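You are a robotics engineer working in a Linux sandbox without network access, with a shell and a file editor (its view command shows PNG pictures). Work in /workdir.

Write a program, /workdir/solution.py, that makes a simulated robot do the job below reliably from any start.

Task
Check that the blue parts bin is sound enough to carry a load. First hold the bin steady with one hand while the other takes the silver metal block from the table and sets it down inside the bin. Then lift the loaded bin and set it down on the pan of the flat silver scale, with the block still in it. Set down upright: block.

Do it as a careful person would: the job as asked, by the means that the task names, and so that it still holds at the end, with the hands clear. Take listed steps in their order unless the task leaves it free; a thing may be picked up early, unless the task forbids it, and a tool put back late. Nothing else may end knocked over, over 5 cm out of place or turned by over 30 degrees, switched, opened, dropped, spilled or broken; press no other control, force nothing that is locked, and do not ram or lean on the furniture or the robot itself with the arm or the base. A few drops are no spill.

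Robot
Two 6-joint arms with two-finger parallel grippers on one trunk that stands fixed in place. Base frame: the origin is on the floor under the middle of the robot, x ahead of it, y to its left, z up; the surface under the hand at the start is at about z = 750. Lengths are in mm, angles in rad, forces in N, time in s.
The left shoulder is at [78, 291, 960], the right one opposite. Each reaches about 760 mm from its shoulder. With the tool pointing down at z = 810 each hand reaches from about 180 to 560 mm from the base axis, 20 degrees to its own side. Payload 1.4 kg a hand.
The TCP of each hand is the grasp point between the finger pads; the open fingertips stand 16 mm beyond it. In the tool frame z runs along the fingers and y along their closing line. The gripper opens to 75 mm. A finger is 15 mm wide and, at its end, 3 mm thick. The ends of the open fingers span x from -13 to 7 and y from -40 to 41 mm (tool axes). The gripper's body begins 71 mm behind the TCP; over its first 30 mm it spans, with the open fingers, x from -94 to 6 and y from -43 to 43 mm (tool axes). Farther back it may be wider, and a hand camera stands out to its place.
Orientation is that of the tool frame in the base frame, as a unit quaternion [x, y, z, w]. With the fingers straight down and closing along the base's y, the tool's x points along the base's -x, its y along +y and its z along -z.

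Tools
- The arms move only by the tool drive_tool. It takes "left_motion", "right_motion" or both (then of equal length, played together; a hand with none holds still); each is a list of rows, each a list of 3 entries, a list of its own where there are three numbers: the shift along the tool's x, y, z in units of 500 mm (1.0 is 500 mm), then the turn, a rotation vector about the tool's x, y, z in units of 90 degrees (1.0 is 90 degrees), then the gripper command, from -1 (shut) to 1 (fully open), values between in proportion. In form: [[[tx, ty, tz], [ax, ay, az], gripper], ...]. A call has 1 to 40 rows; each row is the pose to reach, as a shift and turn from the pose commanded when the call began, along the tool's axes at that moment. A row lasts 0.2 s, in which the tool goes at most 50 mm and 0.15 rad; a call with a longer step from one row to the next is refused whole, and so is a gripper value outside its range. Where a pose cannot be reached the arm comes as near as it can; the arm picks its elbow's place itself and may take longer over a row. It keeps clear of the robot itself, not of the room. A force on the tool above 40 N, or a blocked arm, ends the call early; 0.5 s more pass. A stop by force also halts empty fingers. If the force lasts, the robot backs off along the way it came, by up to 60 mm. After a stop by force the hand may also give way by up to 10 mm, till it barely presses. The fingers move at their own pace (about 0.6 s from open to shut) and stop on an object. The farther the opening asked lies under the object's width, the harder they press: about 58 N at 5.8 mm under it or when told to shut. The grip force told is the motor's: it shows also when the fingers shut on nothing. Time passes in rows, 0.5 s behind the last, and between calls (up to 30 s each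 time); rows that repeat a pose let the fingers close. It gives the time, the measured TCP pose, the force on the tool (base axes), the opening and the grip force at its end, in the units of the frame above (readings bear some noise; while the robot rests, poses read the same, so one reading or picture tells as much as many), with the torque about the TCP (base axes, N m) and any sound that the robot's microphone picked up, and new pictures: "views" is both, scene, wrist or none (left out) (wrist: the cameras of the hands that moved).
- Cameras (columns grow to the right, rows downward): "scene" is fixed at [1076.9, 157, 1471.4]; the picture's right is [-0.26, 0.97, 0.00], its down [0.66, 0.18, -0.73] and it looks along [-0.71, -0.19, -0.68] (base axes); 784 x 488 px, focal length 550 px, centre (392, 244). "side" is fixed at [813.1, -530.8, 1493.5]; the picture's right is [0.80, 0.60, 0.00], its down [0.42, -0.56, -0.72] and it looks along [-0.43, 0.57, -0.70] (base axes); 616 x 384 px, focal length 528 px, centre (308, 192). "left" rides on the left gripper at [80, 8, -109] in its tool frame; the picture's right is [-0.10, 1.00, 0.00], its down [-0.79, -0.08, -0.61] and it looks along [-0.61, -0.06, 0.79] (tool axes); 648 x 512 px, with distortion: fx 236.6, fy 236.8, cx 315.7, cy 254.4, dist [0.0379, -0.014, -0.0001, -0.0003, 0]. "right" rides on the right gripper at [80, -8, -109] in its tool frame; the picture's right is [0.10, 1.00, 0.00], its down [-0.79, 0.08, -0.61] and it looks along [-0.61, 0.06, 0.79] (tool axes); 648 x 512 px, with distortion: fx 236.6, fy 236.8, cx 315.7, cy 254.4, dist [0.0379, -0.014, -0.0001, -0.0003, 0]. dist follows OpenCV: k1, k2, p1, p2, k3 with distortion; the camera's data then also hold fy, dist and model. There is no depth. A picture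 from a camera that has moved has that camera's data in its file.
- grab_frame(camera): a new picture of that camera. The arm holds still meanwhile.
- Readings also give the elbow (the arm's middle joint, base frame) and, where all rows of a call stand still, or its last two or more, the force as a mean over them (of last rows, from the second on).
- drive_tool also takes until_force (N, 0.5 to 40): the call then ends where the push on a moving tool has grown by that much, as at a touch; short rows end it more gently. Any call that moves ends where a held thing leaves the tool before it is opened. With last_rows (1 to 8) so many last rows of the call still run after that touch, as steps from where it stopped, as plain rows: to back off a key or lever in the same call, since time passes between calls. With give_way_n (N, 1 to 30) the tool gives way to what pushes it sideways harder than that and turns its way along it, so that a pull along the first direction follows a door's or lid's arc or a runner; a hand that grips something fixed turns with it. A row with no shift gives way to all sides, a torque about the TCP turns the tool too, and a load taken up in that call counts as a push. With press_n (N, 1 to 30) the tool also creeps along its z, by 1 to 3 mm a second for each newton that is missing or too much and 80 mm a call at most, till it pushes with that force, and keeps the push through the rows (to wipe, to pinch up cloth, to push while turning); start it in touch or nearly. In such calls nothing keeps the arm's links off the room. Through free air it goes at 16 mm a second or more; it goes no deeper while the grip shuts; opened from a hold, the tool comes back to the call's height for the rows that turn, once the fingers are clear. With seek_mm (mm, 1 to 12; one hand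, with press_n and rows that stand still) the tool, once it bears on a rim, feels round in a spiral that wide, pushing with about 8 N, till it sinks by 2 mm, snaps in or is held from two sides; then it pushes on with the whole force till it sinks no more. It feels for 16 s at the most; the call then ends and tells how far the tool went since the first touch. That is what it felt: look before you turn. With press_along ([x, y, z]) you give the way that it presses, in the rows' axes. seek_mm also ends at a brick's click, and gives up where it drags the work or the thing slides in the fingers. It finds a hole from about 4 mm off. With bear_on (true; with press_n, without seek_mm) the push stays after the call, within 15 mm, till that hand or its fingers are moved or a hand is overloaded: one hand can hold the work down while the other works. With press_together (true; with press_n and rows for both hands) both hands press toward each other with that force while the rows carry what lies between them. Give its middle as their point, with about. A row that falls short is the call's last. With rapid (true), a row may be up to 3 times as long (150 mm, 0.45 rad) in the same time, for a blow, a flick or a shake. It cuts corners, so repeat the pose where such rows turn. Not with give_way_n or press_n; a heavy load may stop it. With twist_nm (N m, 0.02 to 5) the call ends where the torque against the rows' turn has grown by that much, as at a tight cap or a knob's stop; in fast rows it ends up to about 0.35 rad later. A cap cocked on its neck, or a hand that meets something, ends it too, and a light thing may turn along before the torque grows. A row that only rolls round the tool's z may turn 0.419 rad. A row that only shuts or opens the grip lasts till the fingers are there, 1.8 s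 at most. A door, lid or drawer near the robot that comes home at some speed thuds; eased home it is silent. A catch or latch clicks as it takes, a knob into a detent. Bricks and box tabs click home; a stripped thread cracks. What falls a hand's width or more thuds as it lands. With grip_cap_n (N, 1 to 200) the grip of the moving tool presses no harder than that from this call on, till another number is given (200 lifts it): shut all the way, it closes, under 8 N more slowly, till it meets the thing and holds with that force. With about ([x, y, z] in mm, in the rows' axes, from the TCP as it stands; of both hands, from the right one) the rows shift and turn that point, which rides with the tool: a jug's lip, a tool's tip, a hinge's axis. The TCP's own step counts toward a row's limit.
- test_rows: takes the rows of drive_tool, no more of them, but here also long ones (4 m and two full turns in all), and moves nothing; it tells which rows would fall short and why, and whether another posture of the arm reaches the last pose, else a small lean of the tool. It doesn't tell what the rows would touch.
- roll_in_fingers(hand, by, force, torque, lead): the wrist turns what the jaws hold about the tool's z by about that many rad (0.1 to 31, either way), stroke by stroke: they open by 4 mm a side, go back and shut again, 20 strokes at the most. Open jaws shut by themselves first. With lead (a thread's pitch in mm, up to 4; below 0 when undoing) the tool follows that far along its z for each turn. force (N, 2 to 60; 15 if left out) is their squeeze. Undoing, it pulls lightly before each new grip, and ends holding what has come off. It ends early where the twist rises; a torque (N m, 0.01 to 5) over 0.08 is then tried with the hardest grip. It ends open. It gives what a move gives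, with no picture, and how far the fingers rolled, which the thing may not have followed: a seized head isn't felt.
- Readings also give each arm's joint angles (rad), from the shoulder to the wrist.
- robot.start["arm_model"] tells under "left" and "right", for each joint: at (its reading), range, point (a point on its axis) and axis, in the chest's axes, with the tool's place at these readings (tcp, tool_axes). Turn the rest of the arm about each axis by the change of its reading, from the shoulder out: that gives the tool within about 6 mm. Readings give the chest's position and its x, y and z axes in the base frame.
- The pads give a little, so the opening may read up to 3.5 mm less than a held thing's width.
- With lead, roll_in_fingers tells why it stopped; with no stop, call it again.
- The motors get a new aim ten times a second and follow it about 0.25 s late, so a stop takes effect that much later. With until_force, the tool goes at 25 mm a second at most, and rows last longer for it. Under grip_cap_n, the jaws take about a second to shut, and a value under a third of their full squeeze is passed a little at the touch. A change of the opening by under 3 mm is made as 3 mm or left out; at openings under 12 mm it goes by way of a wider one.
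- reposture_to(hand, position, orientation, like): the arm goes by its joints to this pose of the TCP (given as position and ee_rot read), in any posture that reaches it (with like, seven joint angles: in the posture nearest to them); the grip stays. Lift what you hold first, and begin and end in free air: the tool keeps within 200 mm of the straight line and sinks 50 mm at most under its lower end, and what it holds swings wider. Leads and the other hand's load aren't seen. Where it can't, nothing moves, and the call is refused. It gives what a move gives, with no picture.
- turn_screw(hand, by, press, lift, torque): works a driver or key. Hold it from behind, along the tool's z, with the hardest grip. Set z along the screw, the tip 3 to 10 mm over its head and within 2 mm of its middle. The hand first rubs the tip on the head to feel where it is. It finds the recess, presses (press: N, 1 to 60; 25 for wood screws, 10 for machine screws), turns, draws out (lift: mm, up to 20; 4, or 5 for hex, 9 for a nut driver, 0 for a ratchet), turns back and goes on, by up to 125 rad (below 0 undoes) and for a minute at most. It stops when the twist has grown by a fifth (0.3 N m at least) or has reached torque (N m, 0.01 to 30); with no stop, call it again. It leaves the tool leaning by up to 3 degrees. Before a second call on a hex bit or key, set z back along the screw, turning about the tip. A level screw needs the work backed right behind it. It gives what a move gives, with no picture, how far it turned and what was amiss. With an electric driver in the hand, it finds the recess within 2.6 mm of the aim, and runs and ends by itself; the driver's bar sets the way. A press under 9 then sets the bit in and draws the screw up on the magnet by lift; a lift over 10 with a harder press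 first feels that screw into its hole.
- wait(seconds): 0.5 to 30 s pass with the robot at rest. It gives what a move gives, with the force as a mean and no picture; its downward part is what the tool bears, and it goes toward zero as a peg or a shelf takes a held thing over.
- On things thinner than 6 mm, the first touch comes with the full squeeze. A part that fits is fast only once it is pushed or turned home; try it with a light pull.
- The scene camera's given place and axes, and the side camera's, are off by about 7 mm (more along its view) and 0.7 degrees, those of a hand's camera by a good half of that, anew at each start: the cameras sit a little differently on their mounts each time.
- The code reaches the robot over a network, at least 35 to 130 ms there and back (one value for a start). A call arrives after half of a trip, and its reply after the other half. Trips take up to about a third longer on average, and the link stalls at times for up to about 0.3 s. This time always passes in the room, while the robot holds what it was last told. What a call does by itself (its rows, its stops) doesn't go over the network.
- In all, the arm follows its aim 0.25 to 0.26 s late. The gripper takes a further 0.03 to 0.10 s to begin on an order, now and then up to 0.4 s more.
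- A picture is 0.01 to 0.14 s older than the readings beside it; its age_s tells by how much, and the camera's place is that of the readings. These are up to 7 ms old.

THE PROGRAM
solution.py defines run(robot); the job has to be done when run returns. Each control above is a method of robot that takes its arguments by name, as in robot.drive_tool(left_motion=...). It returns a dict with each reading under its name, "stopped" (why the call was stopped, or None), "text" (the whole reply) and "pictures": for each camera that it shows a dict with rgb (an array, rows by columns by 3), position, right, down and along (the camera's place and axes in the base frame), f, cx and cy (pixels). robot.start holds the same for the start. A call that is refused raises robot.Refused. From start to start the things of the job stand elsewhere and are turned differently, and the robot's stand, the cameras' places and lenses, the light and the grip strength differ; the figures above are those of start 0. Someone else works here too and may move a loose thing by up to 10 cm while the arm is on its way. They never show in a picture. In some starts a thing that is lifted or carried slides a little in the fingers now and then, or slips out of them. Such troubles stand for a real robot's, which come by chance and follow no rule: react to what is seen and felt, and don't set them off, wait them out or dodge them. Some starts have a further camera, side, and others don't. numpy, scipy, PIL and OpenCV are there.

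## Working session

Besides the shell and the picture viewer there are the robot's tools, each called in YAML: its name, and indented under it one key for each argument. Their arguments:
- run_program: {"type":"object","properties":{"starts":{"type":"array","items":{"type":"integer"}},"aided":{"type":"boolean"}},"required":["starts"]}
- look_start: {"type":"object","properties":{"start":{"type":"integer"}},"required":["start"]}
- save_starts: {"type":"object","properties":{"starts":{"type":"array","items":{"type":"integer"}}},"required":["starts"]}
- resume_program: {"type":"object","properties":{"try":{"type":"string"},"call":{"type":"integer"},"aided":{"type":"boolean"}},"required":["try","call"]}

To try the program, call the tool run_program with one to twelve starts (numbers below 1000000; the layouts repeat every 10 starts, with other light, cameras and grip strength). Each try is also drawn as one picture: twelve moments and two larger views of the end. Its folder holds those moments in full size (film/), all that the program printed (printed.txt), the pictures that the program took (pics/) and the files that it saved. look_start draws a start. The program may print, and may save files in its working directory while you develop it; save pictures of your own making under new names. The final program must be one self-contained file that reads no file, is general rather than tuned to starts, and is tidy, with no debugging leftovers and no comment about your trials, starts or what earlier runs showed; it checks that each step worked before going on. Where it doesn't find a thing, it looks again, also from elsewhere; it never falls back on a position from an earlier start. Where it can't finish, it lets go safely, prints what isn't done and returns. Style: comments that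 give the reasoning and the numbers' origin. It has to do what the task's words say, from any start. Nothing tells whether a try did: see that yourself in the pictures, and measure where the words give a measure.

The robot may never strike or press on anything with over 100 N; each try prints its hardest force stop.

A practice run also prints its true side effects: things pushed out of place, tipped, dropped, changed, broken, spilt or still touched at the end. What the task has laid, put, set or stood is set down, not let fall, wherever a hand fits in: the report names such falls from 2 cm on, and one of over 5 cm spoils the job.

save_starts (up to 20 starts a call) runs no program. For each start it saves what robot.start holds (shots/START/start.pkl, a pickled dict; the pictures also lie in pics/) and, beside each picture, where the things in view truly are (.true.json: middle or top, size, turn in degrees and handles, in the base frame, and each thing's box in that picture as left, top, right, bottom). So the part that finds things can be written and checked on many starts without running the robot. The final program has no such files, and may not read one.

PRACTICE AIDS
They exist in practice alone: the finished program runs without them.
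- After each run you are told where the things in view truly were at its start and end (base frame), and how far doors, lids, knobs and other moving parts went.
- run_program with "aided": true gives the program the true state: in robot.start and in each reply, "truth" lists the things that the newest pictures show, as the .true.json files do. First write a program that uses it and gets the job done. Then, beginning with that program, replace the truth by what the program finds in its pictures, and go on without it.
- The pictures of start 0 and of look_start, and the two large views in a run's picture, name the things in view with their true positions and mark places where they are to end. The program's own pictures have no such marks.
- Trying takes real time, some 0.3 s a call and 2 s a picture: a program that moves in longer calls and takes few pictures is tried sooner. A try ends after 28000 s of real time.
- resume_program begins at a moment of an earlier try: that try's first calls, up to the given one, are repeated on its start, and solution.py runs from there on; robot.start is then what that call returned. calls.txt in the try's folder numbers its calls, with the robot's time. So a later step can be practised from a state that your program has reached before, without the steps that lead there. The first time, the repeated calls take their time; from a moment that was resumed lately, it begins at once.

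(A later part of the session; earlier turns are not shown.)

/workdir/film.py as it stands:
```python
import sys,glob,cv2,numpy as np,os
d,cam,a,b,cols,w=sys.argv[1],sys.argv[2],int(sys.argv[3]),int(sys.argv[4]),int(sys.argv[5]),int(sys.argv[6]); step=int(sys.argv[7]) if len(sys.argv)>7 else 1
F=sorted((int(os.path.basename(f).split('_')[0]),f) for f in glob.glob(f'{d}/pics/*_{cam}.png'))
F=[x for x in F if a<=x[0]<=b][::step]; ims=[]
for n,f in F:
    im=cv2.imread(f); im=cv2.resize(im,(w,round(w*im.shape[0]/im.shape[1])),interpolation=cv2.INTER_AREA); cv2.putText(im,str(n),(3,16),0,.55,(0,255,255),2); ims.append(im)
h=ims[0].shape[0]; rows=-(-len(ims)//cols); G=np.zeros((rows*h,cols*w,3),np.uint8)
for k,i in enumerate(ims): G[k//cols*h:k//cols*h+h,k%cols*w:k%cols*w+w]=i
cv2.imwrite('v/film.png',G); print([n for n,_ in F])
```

run_program:
  starts: [143,5054,5048,5033,5107,5108,5005,5106,5037,5071]

```text
start 143: the program ran to its end; ended at 142 s after 122 calls; force stops 0; side effects: none; picture: runs/050_start143/film.png
truly, at the start (base frame, mm): blue parts bin middle [413.0, -61.0, 812.0], turned -160.0 degrees; short test block middle [228.0, -272.0, 787.0], turned 118.0 degrees; cover bin top [413.0, -61.0, 754.0], turned -160.0 degrees; parts scale pan top [677.0, 72.0, 768.0], turned -135.0 degrees; down button middle [538.0, -364.0, 798.0], slid to -0.0 (shut 0.0, open 3.0); usb stick middle [316.0, -411.0, 754.0], turned -65.0 degrees; probe button middle [517.0, -390.0, 798.0], slid to -0.0 (shut 0.0, open 3.0); speed dial middle [488.0, -421.0, 804.0], turned to 70.0 degrees (shut 0.0, open 70.0); power switch middle [573.0, -335.0, 798.0], turned to 20.0 degrees (shut 0.0, open 20.0); up button middle [560.0, -382.0, 798.0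], slid to -0.0 (shut 0.0, open 3.0); cycle button middle [539.0, -408.0, 798.0], slid to -0.0 (shut 0.0, open 3.0); jog box middle [558.0, -401.0, 773.0], turned -129.0 degrees; emergency stop middle [534.0, -458.0, 815.0], slid to 0.0 (shut 0.0, open 7.0); parts scale tare button middle [565.0, 107.0, 769.0], slid to -0.0 (shut 0.0, open 2.0)
truly, at the end (base frame, mm): blue parts bin middle [685.0, 80.0, 830.0], turned -165.0 degrees; short test block middle [684.0, 29.0, 809.0], turned -119.0 degrees; cover bin top [685.0, 80.0, 772.0], turned -165.0 degrees; parts scale pan top [677.0, 72.0, 768.0], turned -135.0 degrees; usb stick middle [316.0, -411.0, 754.0], turned -65.0 degrees; speed dial middle [488.0, -421.0, 804.0], turned to 70.0 degrees (shut 0.0, open 70.0); probe button middle [517.0, -390.0, 798.0], slid to -0.0 (shut 0.0, open 3.0); down button middle [538.0, -364.0, 798.0], slid to -0.0 (shut 0.0, open 3.0); cycle button middle [539.0, -408.0, 798.0], slid to -0.0 (shut 0.0, open 3.0); emergency stop middle [534.0, -458.0, 815.0], slid to 0.0 (shut 0.0, open 7.0); up button middle [560.0, -382.0, 798.0], slid to -0.0 (shut 0.0, open 3.0); power switch middle [573.0, -335.0, 798.0], turned to 20.0 degrees (shut 0.0, open 20.0); jog box middle [558.0, -401.0, 773.0], turned -129.0 degrees; parts scale tare button middle [565.0, 107.0, 769.0], slid to -0.0 (shut 0.0, open 2.0)
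truly, parts that move: down button slides from 0 (shut) to 3 (open) mm: -0 at the start, -0 to -0 on the way, -0 at the end; probe button slides from 0 (shut) to 3 (open) mm: -0 at the start, -0 to -0 on the way, -0 at the end; speed dial turns from 0 (shut) to 70 (open) degrees: 70 at the start, 70 to 70 on the way, 70 at the end; power switch turns from 0 (shut) to 20 (open) degrees: 20 at the start, 20 to 20 on the way, 20 at the end; up button slides from 0 (shut) to 3 (open) mm: -0 at the start, -0 to -0 on the way, -0 at the end; cycle button slides from 0 (shut) to 3 (open) mm: -0 at the start, -0 to -0 on the way, -0 at the end; emergency stop slides from 0 (shut) to 7 (open) mm: 0 at the start, 0 to 0 on the way, 0 at the end; parts scale tare button slides from 0 (shut) to 2 (open) mm: -0 at the start, -0 to -0 on the way, -0 at the end
Done: the bin stands on the scale's pan with the block upright in it.

start 5054: the program ran to its end; ended at 110 s after 104 calls; force stops 0; side effects: none; picture: runs/050_start5054/film.png
truly, at the start (base frame, mm): blue parts bin middle [491.0, -57.0, 812.0], turned 77.0 degrees; short test block middle [359.0, -187.0, 787.0], turned -56.0 degrees; cover bin top [491.0, -57.0, 754.0], turned 77.0 degrees; parts scale pan top [677.0, 143.0, 768.0], turned -135.0 degrees; usb stick middle [316.0, -340.0, 754.0], turned -65.0 degrees; speed dial middle [488.0, -350.0, 804.0], turned to 70.0 degrees (shut 0.0, open 70.0); probe button middle [517.0, -319.0, 798.0], slid to -0.0 (shut 0.0, open 3.0); down button middle [538.0, -293.0, 798.0], slid to -0.0 (shut 0.0, open 3.0); cycle button middle [539.0, -337.0, 798.0], slid to -0.0 (shut 0.0, open 3.0); power switch middle [573.0, -264.0, 798.0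], turned to 20.0 degrees (shut 0.0, open 20.0); up button middle [560.0, -312.0, 798.0], slid to -0.0 (shut 0.0, open 3.0); emergency stop middle [534.0, -387.0, 815.0], slid to 0.0 (shut 0.0, open 7.0); jog box middle [558.0, -330.0, 773.0], turned -129.0 degrees; parts scale tare button middle [565.0, 177.0, 769.0], slid to -0.0 (shut 0.0, open 2.0); parts scale middle [665.0, 156.0, 759.0], turned -135.0 degrees
truly, at the end (base frame, mm): blue parts bin middle [680.0, 139.0, 830.0], turned 136.0 degrees; short test block middle [702.0, 164.0, 809.0], turned 31.0 degrees; cover bin top [680.0, 139.0, 772.0], turned 136.0 degrees; usb stick middle [316.0, -340.0, 754.0], turned -65.0 degrees; speed dial middle [488.0, -350.0, 804.0], turned to 70.0 degrees (shut 0.0, open 70.0); probe button middle [517.0, -319.0, 798.0], slid to -0.0 (shut 0.0, open 3.0); emergency stop middle [534.0, -387.0, 815.0], slid to 0.0 (shut 0.0, open 7.0); cycle button middle [539.0, -337.0, 798.0], slid to -0.0 (shut 0.0, open 3.0); down button middle [538.0, -293.0, 798.0], slid to -0.0 (shut 0.0, open 3.0); up button middle [560.0, -312.0, 798.0], slid to -0.0 (shut 0.0, open 3.0); jog box middle [558.0, -330.0, 773.0], turned -129.0 degrees; power switch middle [573.0, -264.0, 798.0], turned to 20.0 degrees (shut 0.0, open 20.0); parts scale tare button middle [565.0, 177.0, 769.0], slid to -0.0 (shut 0.0, open 2.0); parts scale middle [665.0, 156.0, 759.0], turned -135.0 degrees
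truly, parts that move: speed dial turns from 0 (shut) to 70 (open) degrees: 70 at the start, 70 to 70 on the way, 70 at the end; probe button slides from 0 (shut) to 3 (open) mm: -0 at the start, -0 to -0 on the way, -0 at the end; down button slides from 0 (shut) to 3 (open) mm: -0 at the start, -0 to -0 on the way, -0 at the end; cycle button slides from 0 (shut) to 3 (open) mm: -0 at the start, -0 to -0 on the way, -0 at the end; power switch turns from 0 (shut) to 20 (open) degrees: 20 at the start, 20 to 20 on the way, 20 at the end; up button slides from 0 (shut) to 3 (open) mm: -0 at the start, -0 to -0 on the way, -0 at the end; emergency stop slides from 0 (shut) to 7 (open) mm: 0 at the start, 0 to 0 on the way, 0 at the end; parts scale tare button slides from 0 (shut) to 2 (open) mm: -0 at the start, -0 to -0 on the way, -0 at the end
Done: the bin stands on the scale's pan with the block upright in it.

start 5048: the program ran to its end; ended at 559 s after 374 calls; force stops 0; side effects: short block tipped; picture: runs/050_start5048/film.png
truly, at the start (base frame, mm): blue parts bin middle [445.0, -28.0, 812.0], turned -158.0 degrees; short test block middle [316.0, -151.0, 787.0], turned -83.0 degrees; parts scale pan top [713.0, 107.0, 768.0], turned -135.0 degrees; usb stick middle [352.0, -375.0, 754.0], turned -65.0 degrees; parts scale tare button middle [600.0, 142.0, 769.0], slid to -0.0 (shut 0.0, open 2.0); speed dial middle [523.0, -385.0, 804.0], turned to 70.0 degrees (shut 0.0, open 70.0); probe button middle [552.0, -354.0, 798.0], slid to -0.0 (shut 0.0, open 3.0); down button middle [573.0, -329.0, 798.0], slid to -0.0 (shut 0.0, open 3.0); power switch middle [608.0, -300.0, 798.0], turned to 20.0 degrees (shut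 0.0, open 20.0); cycle button middle [575.0, -373.0, 798.0], slid to -0.0 (shut 0.0, open 3.0); up button middle [595.0, -347.0, 798.0], slid to -0.0 (shut 0.0, open 3.0); emergency stop middle [569.0, -423.0, 815.0], slid to 0.0 (shut 0.0, open 7.0); jog box middle [593.0, -366.0, 773.0], turned -129.0 degrees; parts scale middle [700.0, 120.0, 759.0], turned -135.0 degrees
truly, at the end (base frame, mm): blue parts bin middle [475.0, -33.0, 812.0], turned -157.0 degrees; short test block middle [379.0, -96.0, 768.0], turned -61.0 degrees; cover bin top [475.0, -33.0, 754.0], turned -157.0 degrees; parts scale pan top [713.0, 107.0, 768.0], turned -135.0 degrees; usb stick middle [352.0, -375.0, 754.0], turned -65.0 degrees; speed dial middle [523.0, -385.0, 804.0], turned to 70.0 degrees (shut 0.0, open 70.0); probe button middle [552.0, -354.0, 798.0], slid to -0.0 (shut 0.0, open 3.0); down button middle [573.0, -329.0, 798.0], slid to -0.0 (shut 0.0, open 3.0); emergency stop middle [569.0, -423.0, 815.0], slid to 0.0 (shut 0.0, open 7.0); cycle button middle [575.0, -373.0, 798.0], slid to -0.0 (shut 0.0, open 3.0); up button middle [595.0, -347.0, 798.0], slid to -0.0 (shut 0.0, open 3.0); power switch middle [608.0, -300.0, 798.0], turned to 20.0 degrees (shut 0.0, open 20.0); jog box middle [593.0, -366.0, 773.0], turned -129.0 degrees; parts scale tare button middle [600.0, 142.0, 769.0], slid to -0.0 (shut 0.0, open 2.0)
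truly, parts that move: parts scale tare button slides from 0 (shut) to 2 (open) mm: -0 at the start, -0 to -0 on the way, -0 at the end; speed dial turns from 0 (shut) to 70 (open) degrees: 70 at the start, 70 to 70 on the way, 70 at the end; probe button slides from 0 (shut) to 3 (open) mm: -0 at the start, -0 to -0 on the way, -0 at the end; down button slides from 0 (shut) to 3 (open) mm: -0 at the start, -0 to -0 on the way, -0 at the end; power switch turns from 0 (shut) to 20 (open) degrees: 20 at the start, 20 to 20 on the way, 20 at the end; cycle button slides from 0 (shut) to 3 (open) mm: -0 at the start, -0 to -0 on the way, -0 at the end; up button slides from 0 (shut) to 3 (open) mm: -0 at the start, -0 to -0 on the way, -0 at the end; emergency stop slides from 0 (shut) to 7 (open) mm: 0 at the start, 0 to 0 on the way, 0 at the end
Trouble: it slipped out of the right hand.
Trouble: it slipped out of the right hand.
Trouble: the block is not where it was.
Trouble: it slipped out of the left hand.
Trouble: it slipped out of the right hand.
Trouble: the block is out of sight.
Trouble: the block is out of reach or sight, and there is no better place for the bin.
Trouble: the block is not where it was.
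Trouble: the block is not where it was.
Trouble: the block is not where it was.
Not done: the block does not stand in the bin, and the loaded bin is not on the scale's pan.

start 5033: the program ran to its end; ended at 127 s after 118 calls; force stops 0; side effects: none; picture: runs/050_start5033/film.png
truly, at the start (base frame, mm): blue parts bin middle [413.0, -61.0, 812.0], turned -160.0 degrees; short test block middle [228.0, -272.0, 787.0], turned 118.0 degrees; cover bin top [413.0, -61.0, 754.0], turned -160.0 degrees; parts scale pan top [677.0, 72.0, 768.0], turned -135.0 degrees; usb stick middle [316.0, -411.0, 754.0], turned -65.0 degrees; down button middle [538.0, -364.0, 798.0], slid to -0.0 (shut 0.0, open 3.0); speed dial middle [488.0, -421.0, 804.0], turned to 70.0 degrees (shut 0.0, open 70.0); probe button middle [517.0, -390.0, 798.0], slid to -0.0 (shut 0.0, open 3.0); power switch middle [573.0, -335.0, 798.0], turned to 20.0 degrees (shut 0.0, open 20.0); up button middle [560.0, -382.0, 798.0], slid to -0.0 (shut 0.0, open 3.0); cycle button middle [539.0, -408.0, 798.0], slid to -0.0 (shut 0.0, open 3.0); jog box middle [558.0, -401.0, 773.0], turned -129.0 degrees; emergency stop middle [534.0, -458.0, 815.0], slid to 0.0 (shut 0.0, open 7.0); parts scale tare button middle [565.0, 107.0, 769.0], slid to -0.0 (shut 0.0, open 2.0)
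truly, at the end (base frame, mm): blue parts bin middle [687.0, 86.0, 830.0], turned -165.0 degrees; short test block middle [680.0, 39.0, 809.0], turned -118.0 degrees; cover bin top [687.0, 86.0, 772.0], turned -165.0 degrees; parts scale pan top [677.0, 72.0, 768.0], turned -135.0 degrees; usb stick middle [316.0, -411.0, 754.0], turned -65.0 degrees; speed dial middle [488.0, -421.0, 804.0], turned to 70.0 degrees (shut 0.0, open 70.0); probe button middle [517.0, -390.0, 798.0], slid to -0.0 (shut 0.0, open 3.0); down button middle [538.0, -364.0, 798.0], slid to -0.0 (shut 0.0, open 3.0); cycle button middle [539.0, -408.0, 798.0], slid to -0.0 (shut 0.0, open 3.0); up button middle [560.0, -382.0, 798.0], slid to -0.0 (shut 0.0, open 3.0); emergency stop middle [534.0, -458.0, 815.0], slid to 0.0 (shut 0.0, open 7.0); power switch middle [573.0, -335.0, 798.0], turned to 20.0 degrees (shut 0.0, open 20.0); jog box middle [558.0, -401.0, 773.0], turned -129.0 degrees; parts scale tare button middle [565.0, 107.0, 769.0], slid to -0.0 (shut 0.0, open 2.0)
truly, parts that move: down button slides from 0 (shut) to 3 (open) mm: -0 at the start, -0 to -0 on the way, -0 at the end; speed dial turns from 0 (shut) to 70 (open) degrees: 70 at the start, 70 to 70 on the way, 70 at the end; probe button slides from 0 (shut) to 3 (open) mm: -0 at the start, -0 to -0 on the way, -0 at the end; power switch turns from 0 (shut) to 20 (open) degrees: 20 at the start, 20 to 20 on the way, 20 at the end; up button slides from 0 (shut) to 3 (open) mm: -0 at the start, -0 to -0 on the way, -0 at the end; cycle button slides from 0 (shut) to 3 (open) mm: -0 at the start, -0 to -0 on the way, -0 at the end; emergency stop slides from 0 (shut) to 7 (open) mm: 0 at the start, 0 to 0 on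 the way, 0 at the end; parts scale tare button slides from 0 (shut) to 2 (open) mm: -0 at the start, -0 to -0 on the way, -0 at the end
Done: the bin stands on the scale's pan with the block upright in it.

start 5107: the program ran to its end; ended at 207 s after 168 calls; force stops 0; side effects: none; picture: runs/050_start5107/film.png
truly, at the start (base frame, mm): blue parts bin middle [440.0, -71.0, 812.0], turned -97.0 degrees; short test block middle [486.0, -202.0, 787.0], turned 49.0 degrees; cover bin top [440.0, -71.0, 754.0], turned -97.0 degrees; parts scale pan top [578.0, 180.0, 768.0], turned -90.0 degrees; parts scale tare button middle [474.0, 125.0, 769.0], slid to -0.0 (shut 0.0, open 2.0); parts scale middle [560.0, 180.0, 759.0], turned -90.0 degrees
truly, at the end (base frame, mm): blue parts bin middle [577.0, 180.0, 830.0], turned -137.0 degrees; short test block middle [581.0, 157.0, 809.0], turned -4.0 degrees; cover bin top [577.0, 180.0, 772.0], turned -137.0 degrees; parts scale pan top [578.0, 180.0, 768.0], turned -90.0 degrees; parts scale tare button middle [474.0, 125.0, 769.0], slid to -0.0 (shut 0.0, open 2.0); parts scale middle [560.0, 180.0, 759.0], turned -90.0 degrees; usb stick middle [664.0, -417.0, 754.0], turned -20.0 degrees
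truly, parts that move: parts scale tare button slides from 0 (shut) to 2 (open) mm: -0 at the start, -0 to -0 on the way, -0 at the end; power switch turns from 0 (shut) to 20 (open) degrees: 20 at the start, 20 to 20 on the way, 20 at the end; down button slides from 0 (shut) to 3 (open) mm: -0 at the start, -0 to -0 on the way, -0 at the end; probe button slides from 0 (shut) to 3 (open) mm: -0 at the start, -0 to -0 on the way, -0 at the end; up button slides from 0 (shut) to 3 (open) mm: -0 at the start, -0 to -0 on the way, -0 at the end; speed dial turns from 0 (shut) to 70 (open) degrees: 70 at the start, 70 to 70 on the way, 70 at the end; cycle button slides from 0 (shut) to 3 (open) mm: -0 at the start, -0 to -0 on the way, -0 at the end; emergency stop slides from 0 (shut) to 7 (open) mm: 0 at the start, 0 to 0 on the way, 0 at the end
Done: the bin stands on the scale's pan with the block upright in it.

start 5108: the program ran to its end; ended at 195 s after 174 calls; force stops 0; side effects: none; picture: runs/050_start5108/film.png
truly, at the start (base frame, mm): blue parts bin middle [445.0, -28.0, 812.0], turned -158.0 degrees; short test block middle [316.0, -151.0, 787.0], turned -83.0 degrees; cover bin top [445.0, -28.0, 754.0], turned -158.0 degrees; parts scale pan top [713.0, 108.0, 768.0], turned -135.0 degrees; usb stick middle [352.0, -375.0, 754.0], turned -65.0 degrees; speed dial middle [523.0, -385.0, 804.0], turned to 70.0 degrees (shut 0.0, open 70.0); down button middle [573.0, -329.0, 798.0], slid to -0.0 (shut 0.0, open 3.0); power switch middle [609.0, -299.0, 798.0], turned to 20.0 degrees (shut 0.0, open 20.0); up button middle [595.0, -347.0, 798.0], slid to -0.0 (shut 0.0, open 3.0); cycle button middle [575.0, -372.0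, 798.0], slid to -0.0 (shut 0.0, open 3.0); parts scale tare button middle [600.0, 142.0, 769.0], slid to -0.0 (shut 0.0, open 2.0); jog box middle [593.0, -366.0, 773.0], turned -129.0 degrees; emergency stop middle [569.0, -423.0, 815.0], slid to 0.0 (shut 0.0, open 7.0)
truly, at the end (base frame, mm): blue parts bin middle [728.0, 133.0, 830.0], turned -151.0 degrees; short test block middle [758.0, 114.0, 809.0], turned -60.0 degrees; cover bin top [728.0, 133.0, 772.0], turned -151.0 degrees; usb stick middle [352.0, -375.0, 754.0], turned -65.0 degrees; speed dial middle [523.0, -385.0, 804.0], turned to 70.0 degrees (shut 0.0, open 70.0); probe button middle [552.0, -354.0, 798.0], slid to -0.0 (shut 0.0, open 3.0); down button middle [573.0, -329.0, 798.0], slid to -0.0 (shut 0.0, open 3.0); emergency stop middle [569.0, -423.0, 815.0], slid to 0.0 (shut 0.0, open 7.0); cycle button middle [575.0, -372.0, 798.0], slid to -0.0 (shut 0.0, open 3.0); up button middle [595.0, -347.0, 798.0], slid to -0.0 (shut 0.0, open 3.0); power switch middle [609.0, -299.0, 798.0], turned to 20.0 degrees (shut 0.0, open 20.0); jog box middle [593.0, -366.0, 773.0], turned -129.0 degrees; parts scale tare button middle [600.0, 142.0, 769.0], slid to -0.0 (shut 0.0, open 2.0)
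truly, parts that move: speed dial turns from 0 (shut) to 70 (open) degrees: 70 at the start, 70 to 70 on the way, 70 at the end; down button slides from 0 (shut) to 3 (open) mm: -0 at the start, -0 to -0 on the way, -0 at the end; power switch turns from 0 (shut) to 20 (open) degrees: 20 at the start, 20 to 20 on the way, 20 at the end; up button slides from 0 (shut) to 3 (open) mm: -0 at the start, -0 to -0 on the way, -0 at the end; cycle button slides from 0 (shut) to 3 (open) mm: -0 at the start, -0 to -0 on the way, -0 at the end; parts scale tare button slides from 0 (shut) to 2 (open) mm: -0 at the start, -0 to -0 on the way, -0 at the end; emergency stop slides from 0 (shut) to 7 (open) mm: 0 at the start, 0 to 0 on the way, 0 at the end; probe button slides from 0 (shut) to 3 (open) mm: -0 at the start, -0 to -0 on the way, -0 at the end
Trouble: it slipped out of the right hand.
Done: the bin stands on the scale's pan with the block upright in it.

start 5005: the program ran to its end; ended at 118 s after 118 calls; force stops 0; side effects: none; picture: runs/050_start5005/film.png
truly, at the start (base frame, mm): blue parts bin middle [438.0, -13.0, 812.0], turned -115.0 degrees; short test block middle [259.0, -96.0, 787.0], turned -86.0 degrees; cover bin top [438.0, -13.0, 754.0], turned -115.0 degrees; parts scale pan top [677.0, 143.0, 768.0], turned -135.0 degrees; usb stick middle [316.0, -340.0, 754.0], turned -65.0 degrees; parts scale tare button middle [565.0, 178.0, 769.0], slid to -0.0 (shut 0.0, open 2.0); down button middle [538.0, -293.0, 798.0], slid to -0.0 (shut 0.0, open 3.0); probe button middle [517.0, -319.0, 798.0], slid to -0.0 (shut 0.0, open 3.0); speed dial middle [488.0, -350.0, 804.0], turned to 70.0 degrees (shut 0.0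, open 70.0); power switch middle [573.0, -264.0, 798.0], turned to 20.0 degrees (shut 0.0, open 20.0); up button middle [560.0, -311.0, 798.0], slid to -0.0 (shut 0.0, open 3.0); cycle button middle [539.0, -337.0, 798.0], slid to -0.0 (shut 0.0, open 3.0); jog box middle [558.0, -330.0, 773.0], turned -129.0 degrees; emergency stop middle [534.0, -387.0, 815.0], slid to 0.0 (shut 0.0, open 7.0); parts scale middle [665.0, 156.0, 759.0], turned -135.0 degrees
truly, at the end (base frame, mm): blue parts bin middle [686.0, 135.0, 830.0], turned -45.0 degrees; short test block middle [719.0, 166.0, 809.0], turned -45.0 degrees; cover bin top [686.0, 135.0, 772.0], turned -45.0 degrees; parts scale pan top [677.0, 143.0, 768.0], turned -135.0 degrees; usb stick middle [316.0, -340.0, 754.0], turned -65.0 degrees; speed dial middle [488.0, -350.0, 804.0], turned to 70.0 degrees (shut 0.0, open 70.0); probe button middle [517.0, -319.0, 798.0], slid to -0.0 (shut 0.0, open 3.0); emergency stop middle [534.0, -387.0, 815.0], slid to 0.0 (shut 0.0, open 7.0); down button middle [538.0, -293.0, 798.0], slid to -0.0 (shut 0.0, open 3.0); cycle button middle [539.0, -337.0, 798.0], slid to -0.0 (shut 0.0, open 3.0); up button middle [560.0, -311.0, 798.0], slid to -0.0 (shut 0.0, open 3.0); jog box middle [558.0, -330.0, 773.0], turned -129.0 degrees; power switch middle [573.0, -264.0, 798.0], turned to 20.0 degrees (shut 0.0, open 20.0); parts scale tare button middle [565.0, 178.0, 769.0], slid to -0.0 (shut 0.0, open 2.0); parts scale middle [665.0, 156.0, 759.0], turned -135.0 degrees
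truly, parts that move: parts scale tare button slides from 0 (shut) to 2 (open) mm: -0 at the start, -0 to -0 on the way, -0 at the end; down button slides from 0 (shut) to 3 (open) mm: -0 at the start, -0 to -0 on the way, -0 at the end; probe button slides from 0 (shut) to 3 (open) mm: -0 at the start, -0 to -0 on the way, -0 at the end; speed dial turns from 0 (shut) to 70 (open) degrees: 70 at the start, 70 to 70 on the way, 70 at the end; power switch turns from 0 (shut) to 20 (open) degrees: 20 at the start, 20 to 20 on the way, 20 at the end; up button slides from 0 (shut) to 3 (open) mm: -0 at the start, -0 to -0 on the way, -0 at the end; cycle button slides from 0 (shut) to 3 (open) mm: -0 at the start, -0 to -0 on the way, -0 at the end; emergency stop slides from 0 (shut) to 7 (open) mm: 0 at the start, 0 to 0 on the way, 0 at the end
Done: the bin stands on the scale's pan with the block upright in it.

start 5106: the program ran to its end; ended at 149 s after 129 calls; force stops 0; side effects: none; picture: runs/050_start5106/film.png
truly, at the start (base frame, mm): blue parts bin middle [467.0, 5.0, 812.0], turned 36.0 degrees; short test block middle [269.0, -102.0, 787.0], turned -166.0 degrees; cover bin top [467.0, 5.0, 754.0], turned 36.0 degrees; parts scale pan top [677.0, 143.0, 768.0], turned -135.0 degrees; parts scale tare button middle [565.0, 178.0, 769.0], slid to -0.0 (shut 0.0, open 2.0); usb stick middle [316.0, -340.0, 754.0], turned -65.0 degrees; speed dial middle [488.0, -350.0, 804.0], turned to 70.0 degrees (shut 0.0, open 70.0); probe button middle [517.0, -319.0, 798.0], slid to -0.0 (shut 0.0, open 3.0); down button middle [538.0, -293.0, 798.0], slid to -0.0 (shut 0.0, open 3.0); power switch middle [573.0, -264.0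, 798.0], turned to 20.0 degrees (shut 0.0, open 20.0); cycle button middle [539.0, -337.0, 798.0], slid to -0.0 (shut 0.0, open 3.0); up button middle [560.0, -311.0, 798.0], slid to -0.0 (shut 0.0, open 3.0); jog box middle [558.0, -330.0, 773.0], turned -129.0 degrees; emergency stop middle [534.0, -387.0, 815.0], slid to 0.0 (shut 0.0, open 7.0); parts scale middle [665.0, 156.0, 759.0], turned -135.0 degrees
truly, at the end (base frame, mm): blue parts bin middle [675.0, 143.0, 830.0], turned 141.0 degrees; short test block middle [698.0, 182.0, 809.0], turned -131.0 degrees; cover bin top [675.0, 143.0, 772.0], turned 141.0 degrees; parts scale pan top [677.0, 143.0, 768.0], turned -135.0 degrees; speed dial middle [488.0, -350.0, 804.0], turned to 70.0 degrees (shut 0.0, open 70.0); usb stick middle [316.0, -340.0, 754.0], turned -65.0 degrees; probe button middle [517.0, -319.0, 798.0], slid to -0.0 (shut 0.0, open 3.0); emergency stop middle [534.0, -387.0, 815.0], slid to 0.0 (shut 0.0, open 7.0); down button middle [538.0, -293.0, 798.0], slid to -0.0 (shut 0.0, open 3.0); cycle button middle [539.0, -337.0, 798.0], slid to -0.0 (shut 0.0, open 3.0); up button middle [560.0, -311.0, 798.0], slid to -0.0 (shut 0.0, open 3.0); jog box middle [558.0, -330.0, 773.0], turned -129.0 degrees; power switch middle [573.0, -264.0, 798.0], turned to 20.0 degrees (shut 0.0, open 20.0); parts scale tare button middle [565.0, 178.0, 769.0], slid to -0.0 (shut 0.0, open 2.0); parts scale middle [665.0, 156.0, 759.0], turned -135.0 degrees
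truly, parts that move: parts scale tare button slides from 0 (shut) to 2 (open) mm: -0 at the start, -0 to -0 on the way, -0 at the end; speed dial turns from 0 (shut) to 70 (open) degrees: 70 at the start, 70 to 70 on the way, 70 at the end; probe button slides from 0 (shut) to 3 (open) mm: -0 at the start, -0 to -0 on the way, -0 at the end; down button slides from 0 (shut) to 3 (open) mm: -0 at the start, -0 to -0 on the way, -0 at the end; power switch turns from 0 (shut) to 20 (open) degrees: 20 at the start, 20 to 20 on the way, 20 at the end; cycle button slides from 0 (shut) to 3 (open) mm: -0 at the start, -0 to -0 on the way, -0 at the end; up button slides from 0 (shut) to 3 (open) mm: -0 at the start, -0 to -0 on the way, -0 at the end; emergency stop slides from 0 (shut) to 7 (open) mm: 0 at the start, 0 to 0 on the way, 0 at the end
Done: the bin stands on the scale's pan with the block upright in it.

start 5037: the program ran to its end; ended at 204 s after 168 calls; force stops 0; side effects: none; picture: runs/050_start5037/film.png
truly, at the start (base frame, mm): blue parts bin middle [440.0, -71.0, 812.0], turned -97.0 degrees; short test block middle [486.0, -202.0, 787.0], turned 49.0 degrees; cover bin top [440.0, -71.0, 754.0], turned -97.0 degrees; parts scale pan top [578.0, 180.0, 768.0], turned -90.0 degrees; parts scale tare button middle [474.0, 125.0, 769.0], slid to -0.0 (shut 0.0, open 2.0); parts scale middle [560.0, 180.0, 759.0], turned -90.0 degrees
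truly, at the end (base frame, mm): blue parts bin middle [576.0, 177.0, 830.0], turned -136.0 degrees; short test block middle [578.0, 152.0, 809.0], turned 1.0 degrees; cover bin top [576.0, 177.0, 772.0], turned -136.0 degrees; parts scale pan top [578.0, 180.0, 768.0], turned -90.0 degrees; parts scale tare button middle [474.0, 125.0, 769.0], slid to -0.0 (shut 0.0, open 2.0); parts scale middle [560.0, 180.0, 759.0], turned -90.0 degrees; usb stick middle [664.0, -417.0, 754.0], turned -20.0 degrees
truly, parts that move: parts scale tare button slides from 0 (shut) to 2 (open) mm: -0 at the start, -0 to -0 on the way, -0 at the end; power switch turns from 0 (shut) to 20 (open) degrees: 20 at the start, 20 to 20 on the way, 20 at the end; down button slides from 0 (shut) to 3 (open) mm: -0 at the start, -0 to -0 on the way, -0 at the end; probe button slides from 0 (shut) to 3 (open) mm: -0 at the start, -0 to -0 on the way, -0 at the end; up button slides from 0 (shut) to 3 (open) mm: -0 at the start, -0 to -0 on the way, -0 at the end; speed dial turns from 0 (shut) to 70 (open) degrees: 70 at the start, 70 to 70 on the way, 70 at the end; cycle button slides from 0 (shut) to 3 (open) mm: -0 at the start, -0 to -0 on the way, -0 at the end; emergency stop slides from 0 (shut) to 7 (open) mm: 0 at the start, 0 to 0 on the way, 0 at the end
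Done: the bin stands on the scale's pan with the block upright in it.

start 5071: the program ran to its end; ended at 162 s after 143 calls; force stops 0; side effects: none; picture: runs/050_start5071/film.png
truly, at the start (base frame, mm): blue parts bin middle [523.0, 33.0, 812.0], turned 21.0 degrees; short test block middle [269.0, -54.0, 787.0], turned -87.0 degrees; cover bin top [523.0, 33.0, 754.0], turned 21.0 degrees; parts scale pan top [677.0, 214.0, 768.0], turned -135.0 degrees; usb stick middle [316.0, -269.0, 754.0], turned -65.0 degrees; speed dial middle [488.0, -279.0, 804.0], turned to 70.0 degrees (shut 0.0, open 70.0); probe button middle [517.0, -248.0, 798.0], slid to -0.0 (shut 0.0, open 3.0); down button middle [538.0, -223.0, 798.0], slid to -0.0 (shut 0.0, open 3.0); power switch middle [573.0, -193.0, 798.0], turned to 20.0 degrees (shut 0.0, open 20.0); cycle button middle [539.0, -266.0, 798.0], slid to -0.0 (shut 0.0, open 3.0); up button middle [560.0, -241.0, 798.0], slid to -0.0 (shut 0.0, open 3.0); jog box middle [558.0, -259.0, 773.0], turned -129.0 degrees; emergency stop middle [534.0, -317.0, 815.0], slid to 0.0 (shut 0.0, open 7.0); parts scale tare button middle [565.0, 248.0, 769.0], slid to -0.0 (shut 0.0, open 2.0)
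truly, at the end (base frame, mm): blue parts bin middle [699.0, 218.0, 830.0], turned 24.0 degrees; short test block middle [734.0, 161.0, 809.0], turned -155.0 degrees; cover bin top [699.0, 218.0, 772.0], turned 24.0 degrees; parts scale pan top [677.0, 214.0, 768.0], turned -135.0 degrees; usb stick middle [316.0, -269.0, 754.0], turned -65.0 degrees; speed dial middle [488.0, -279.0, 804.0], turned to 70.0 degrees (shut 0.0, open 70.0); emergency stop middle [534.0, -317.0, 815.0], slid to 0.0 (shut 0.0, open 7.0); probe button middle [517.0, -248.0, 798.0], slid to -0.0 (shut 0.0, open 3.0); cycle button middle [539.0, -266.0, 798.0], slid to -0.0 (shut 0.0, open 3.0); down button middle [538.0, -223.0, 798.0], slid to -0.0 (shut 0.0, open 3.0); up button middle [560.0, -241.0, 798.0], slid to -0.0 (shut 0.0, open 3.0); jog box middle [558.0, -259.0, 773.0], turned -129.0 degrees; power switch middle [573.0, -193.0, 798.0], turned to 20.0 degrees (shut 0.0, open 20.0); parts scale tare button middle [565.0, 248.0, 769.0], slid to -0.0 (shut 0.0, open 2.0); parts scale middle [665.0, 226.0, 759.0], turned -135.0 degrees
truly, parts that move: speed dial turns from 0 (shut) to 70 (open) degrees: 70 at the start, 70 to 70 on the way, 70 at the end; probe button slides from 0 (shut) to 3 (open) mm: -0 at the start, -0 to -0 on the way, -0 at the end; down button slides from 0 (shut) to 3 (open) mm: -0 at the start, -0 to -0 on the way, -0 at the end; power switch turns from 0 (shut) to 20 (open) degrees: 20 at the start, 20 to 20 on the way, 20 at the end; cycle button slides from 0 (shut) to 3 (open) mm: -0 at the start, -0 to -0 on the way, -0 at the end; up button slides from 0 (shut) to 3 (open) mm: -0 at the start, -0 to -0 on the way, -0 at the end; emergency stop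 slides from 0 (shut) to 7 (open) mm: 0 at the start, 0 to 0 on the way, 0 at the end; parts scale tare button slides from 0 (shut) to 2 (open) mm: -0 at the start, -0 to -0 on the way, -0 at the end
Trouble: it slipped out of the right hand.
Done: the bin stands on the scale's pan with the block upright in it.
```

View /workdir/runs/050_start5048/film.png

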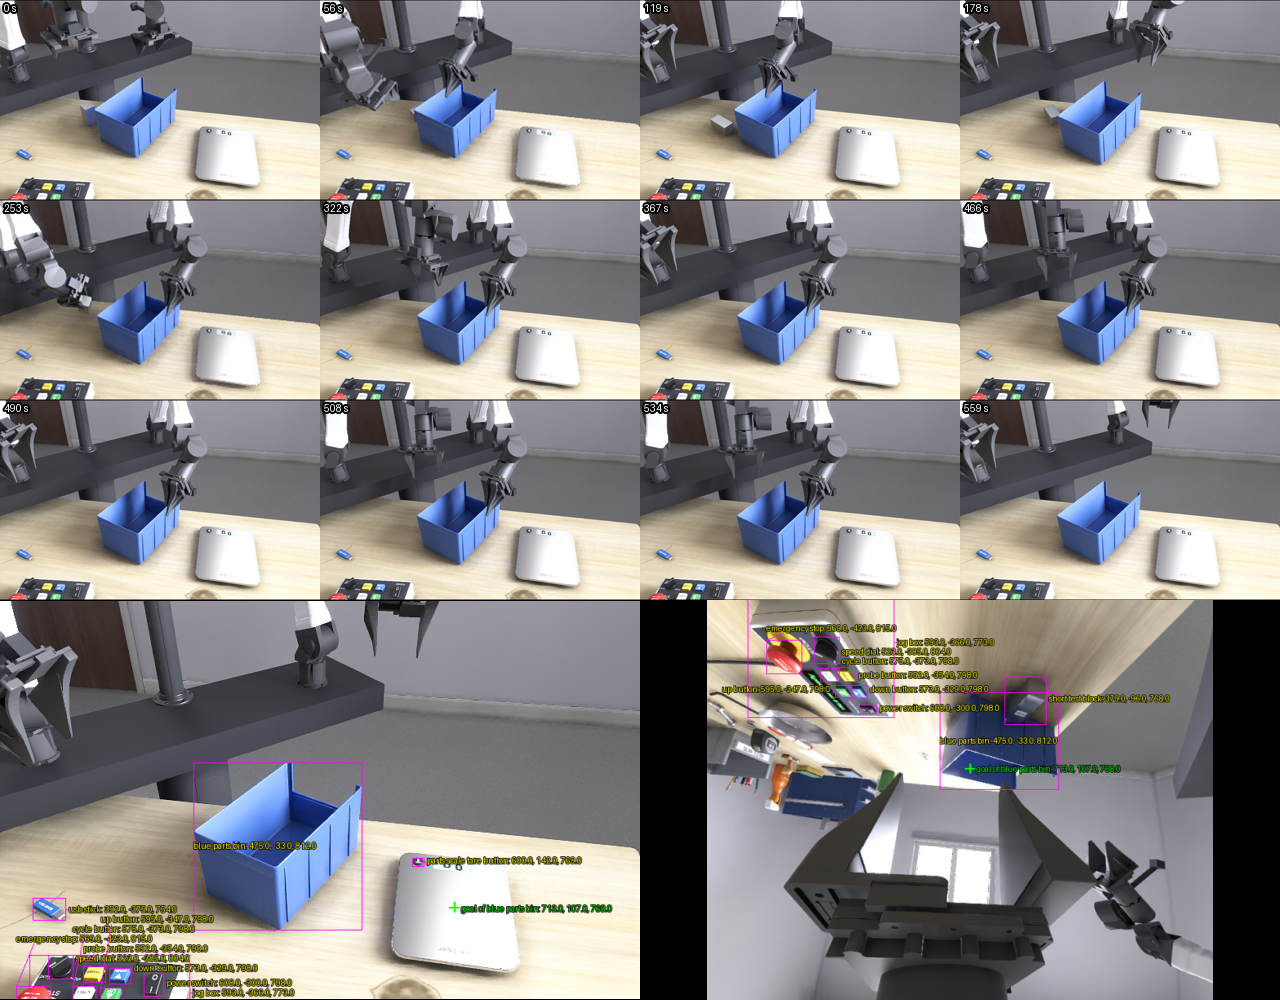

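```bash
cd /workdir; python3 film.py runs/050_start5048 scene 0 999 8 200 2; wc -l runs/050_start5048/calls.txt; head -5 runs/050_start5048/calls.txt
```

```text
[0, 10, 20, 37, 51, 62, 82, 93, 101, 115, 124, 136, 151, 161, 169, 193, 217, 225, 244, 256, 268, 278, 288, 300, 312, 323, 333, 344, 354, 363, 373, 382]
374 runs/050_start5048/calls.txt
1 10.7 s drive_tool
2 11.4 s reposture_to
3 16.1 s drive_tool
4 16.1 s grab_frame
5 16.3 s grab_frame
```

View /workdir/v/film.png

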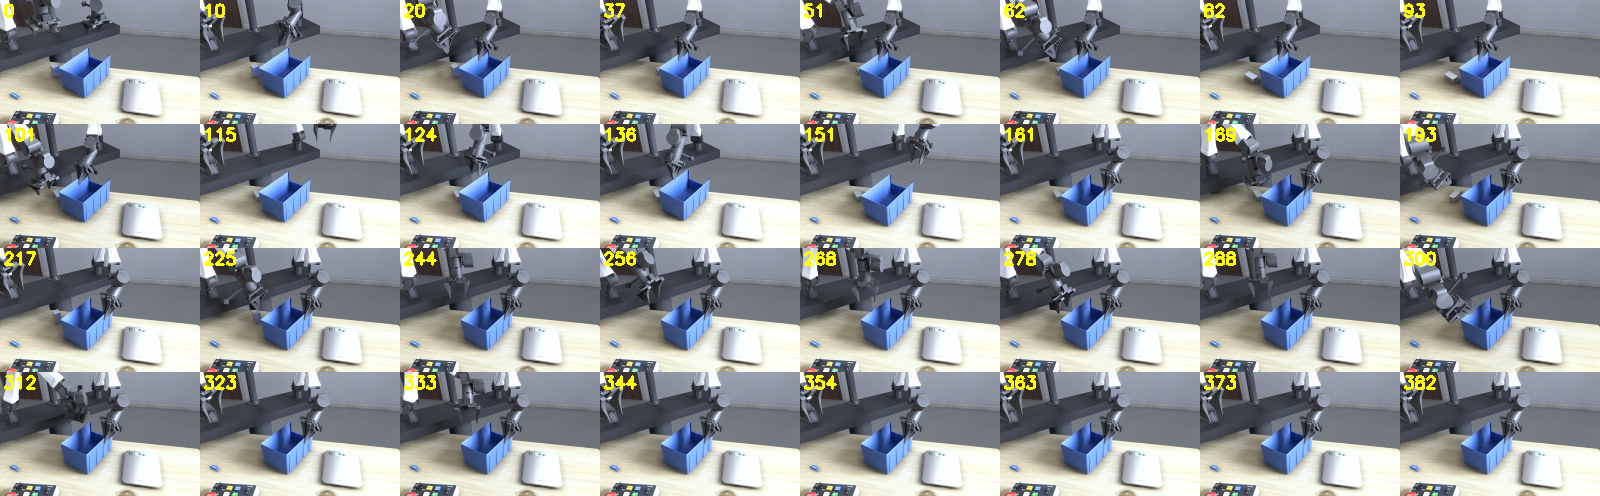

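```bash
cd /workdir && python3 film.py runs/050_start5048 right 225 390 7 224 1 && cp v/film.png v/film_r.png && python3 film.py runs/050_start5048 side 215 390 4 392 4 && python3 -c "
import cv2,numpy as np
a,b=cv2.imread('v/film_r.png'),cv2.imread('v/film.png'); cv2.imwrite('v/film.png',np.vstack([a,b]))"
```

```text
[227, 232, 241, 246, 252, 258, 264, 270, 276, 280, 286, 290, 296, 302, 308, 314, 320, 325, 329, 335, 341, 346, 350, 356, 360, 365, 369, 375, 379, 384, 388]
[218, 245, 269, 289, 313, 334, 355, 374]
```

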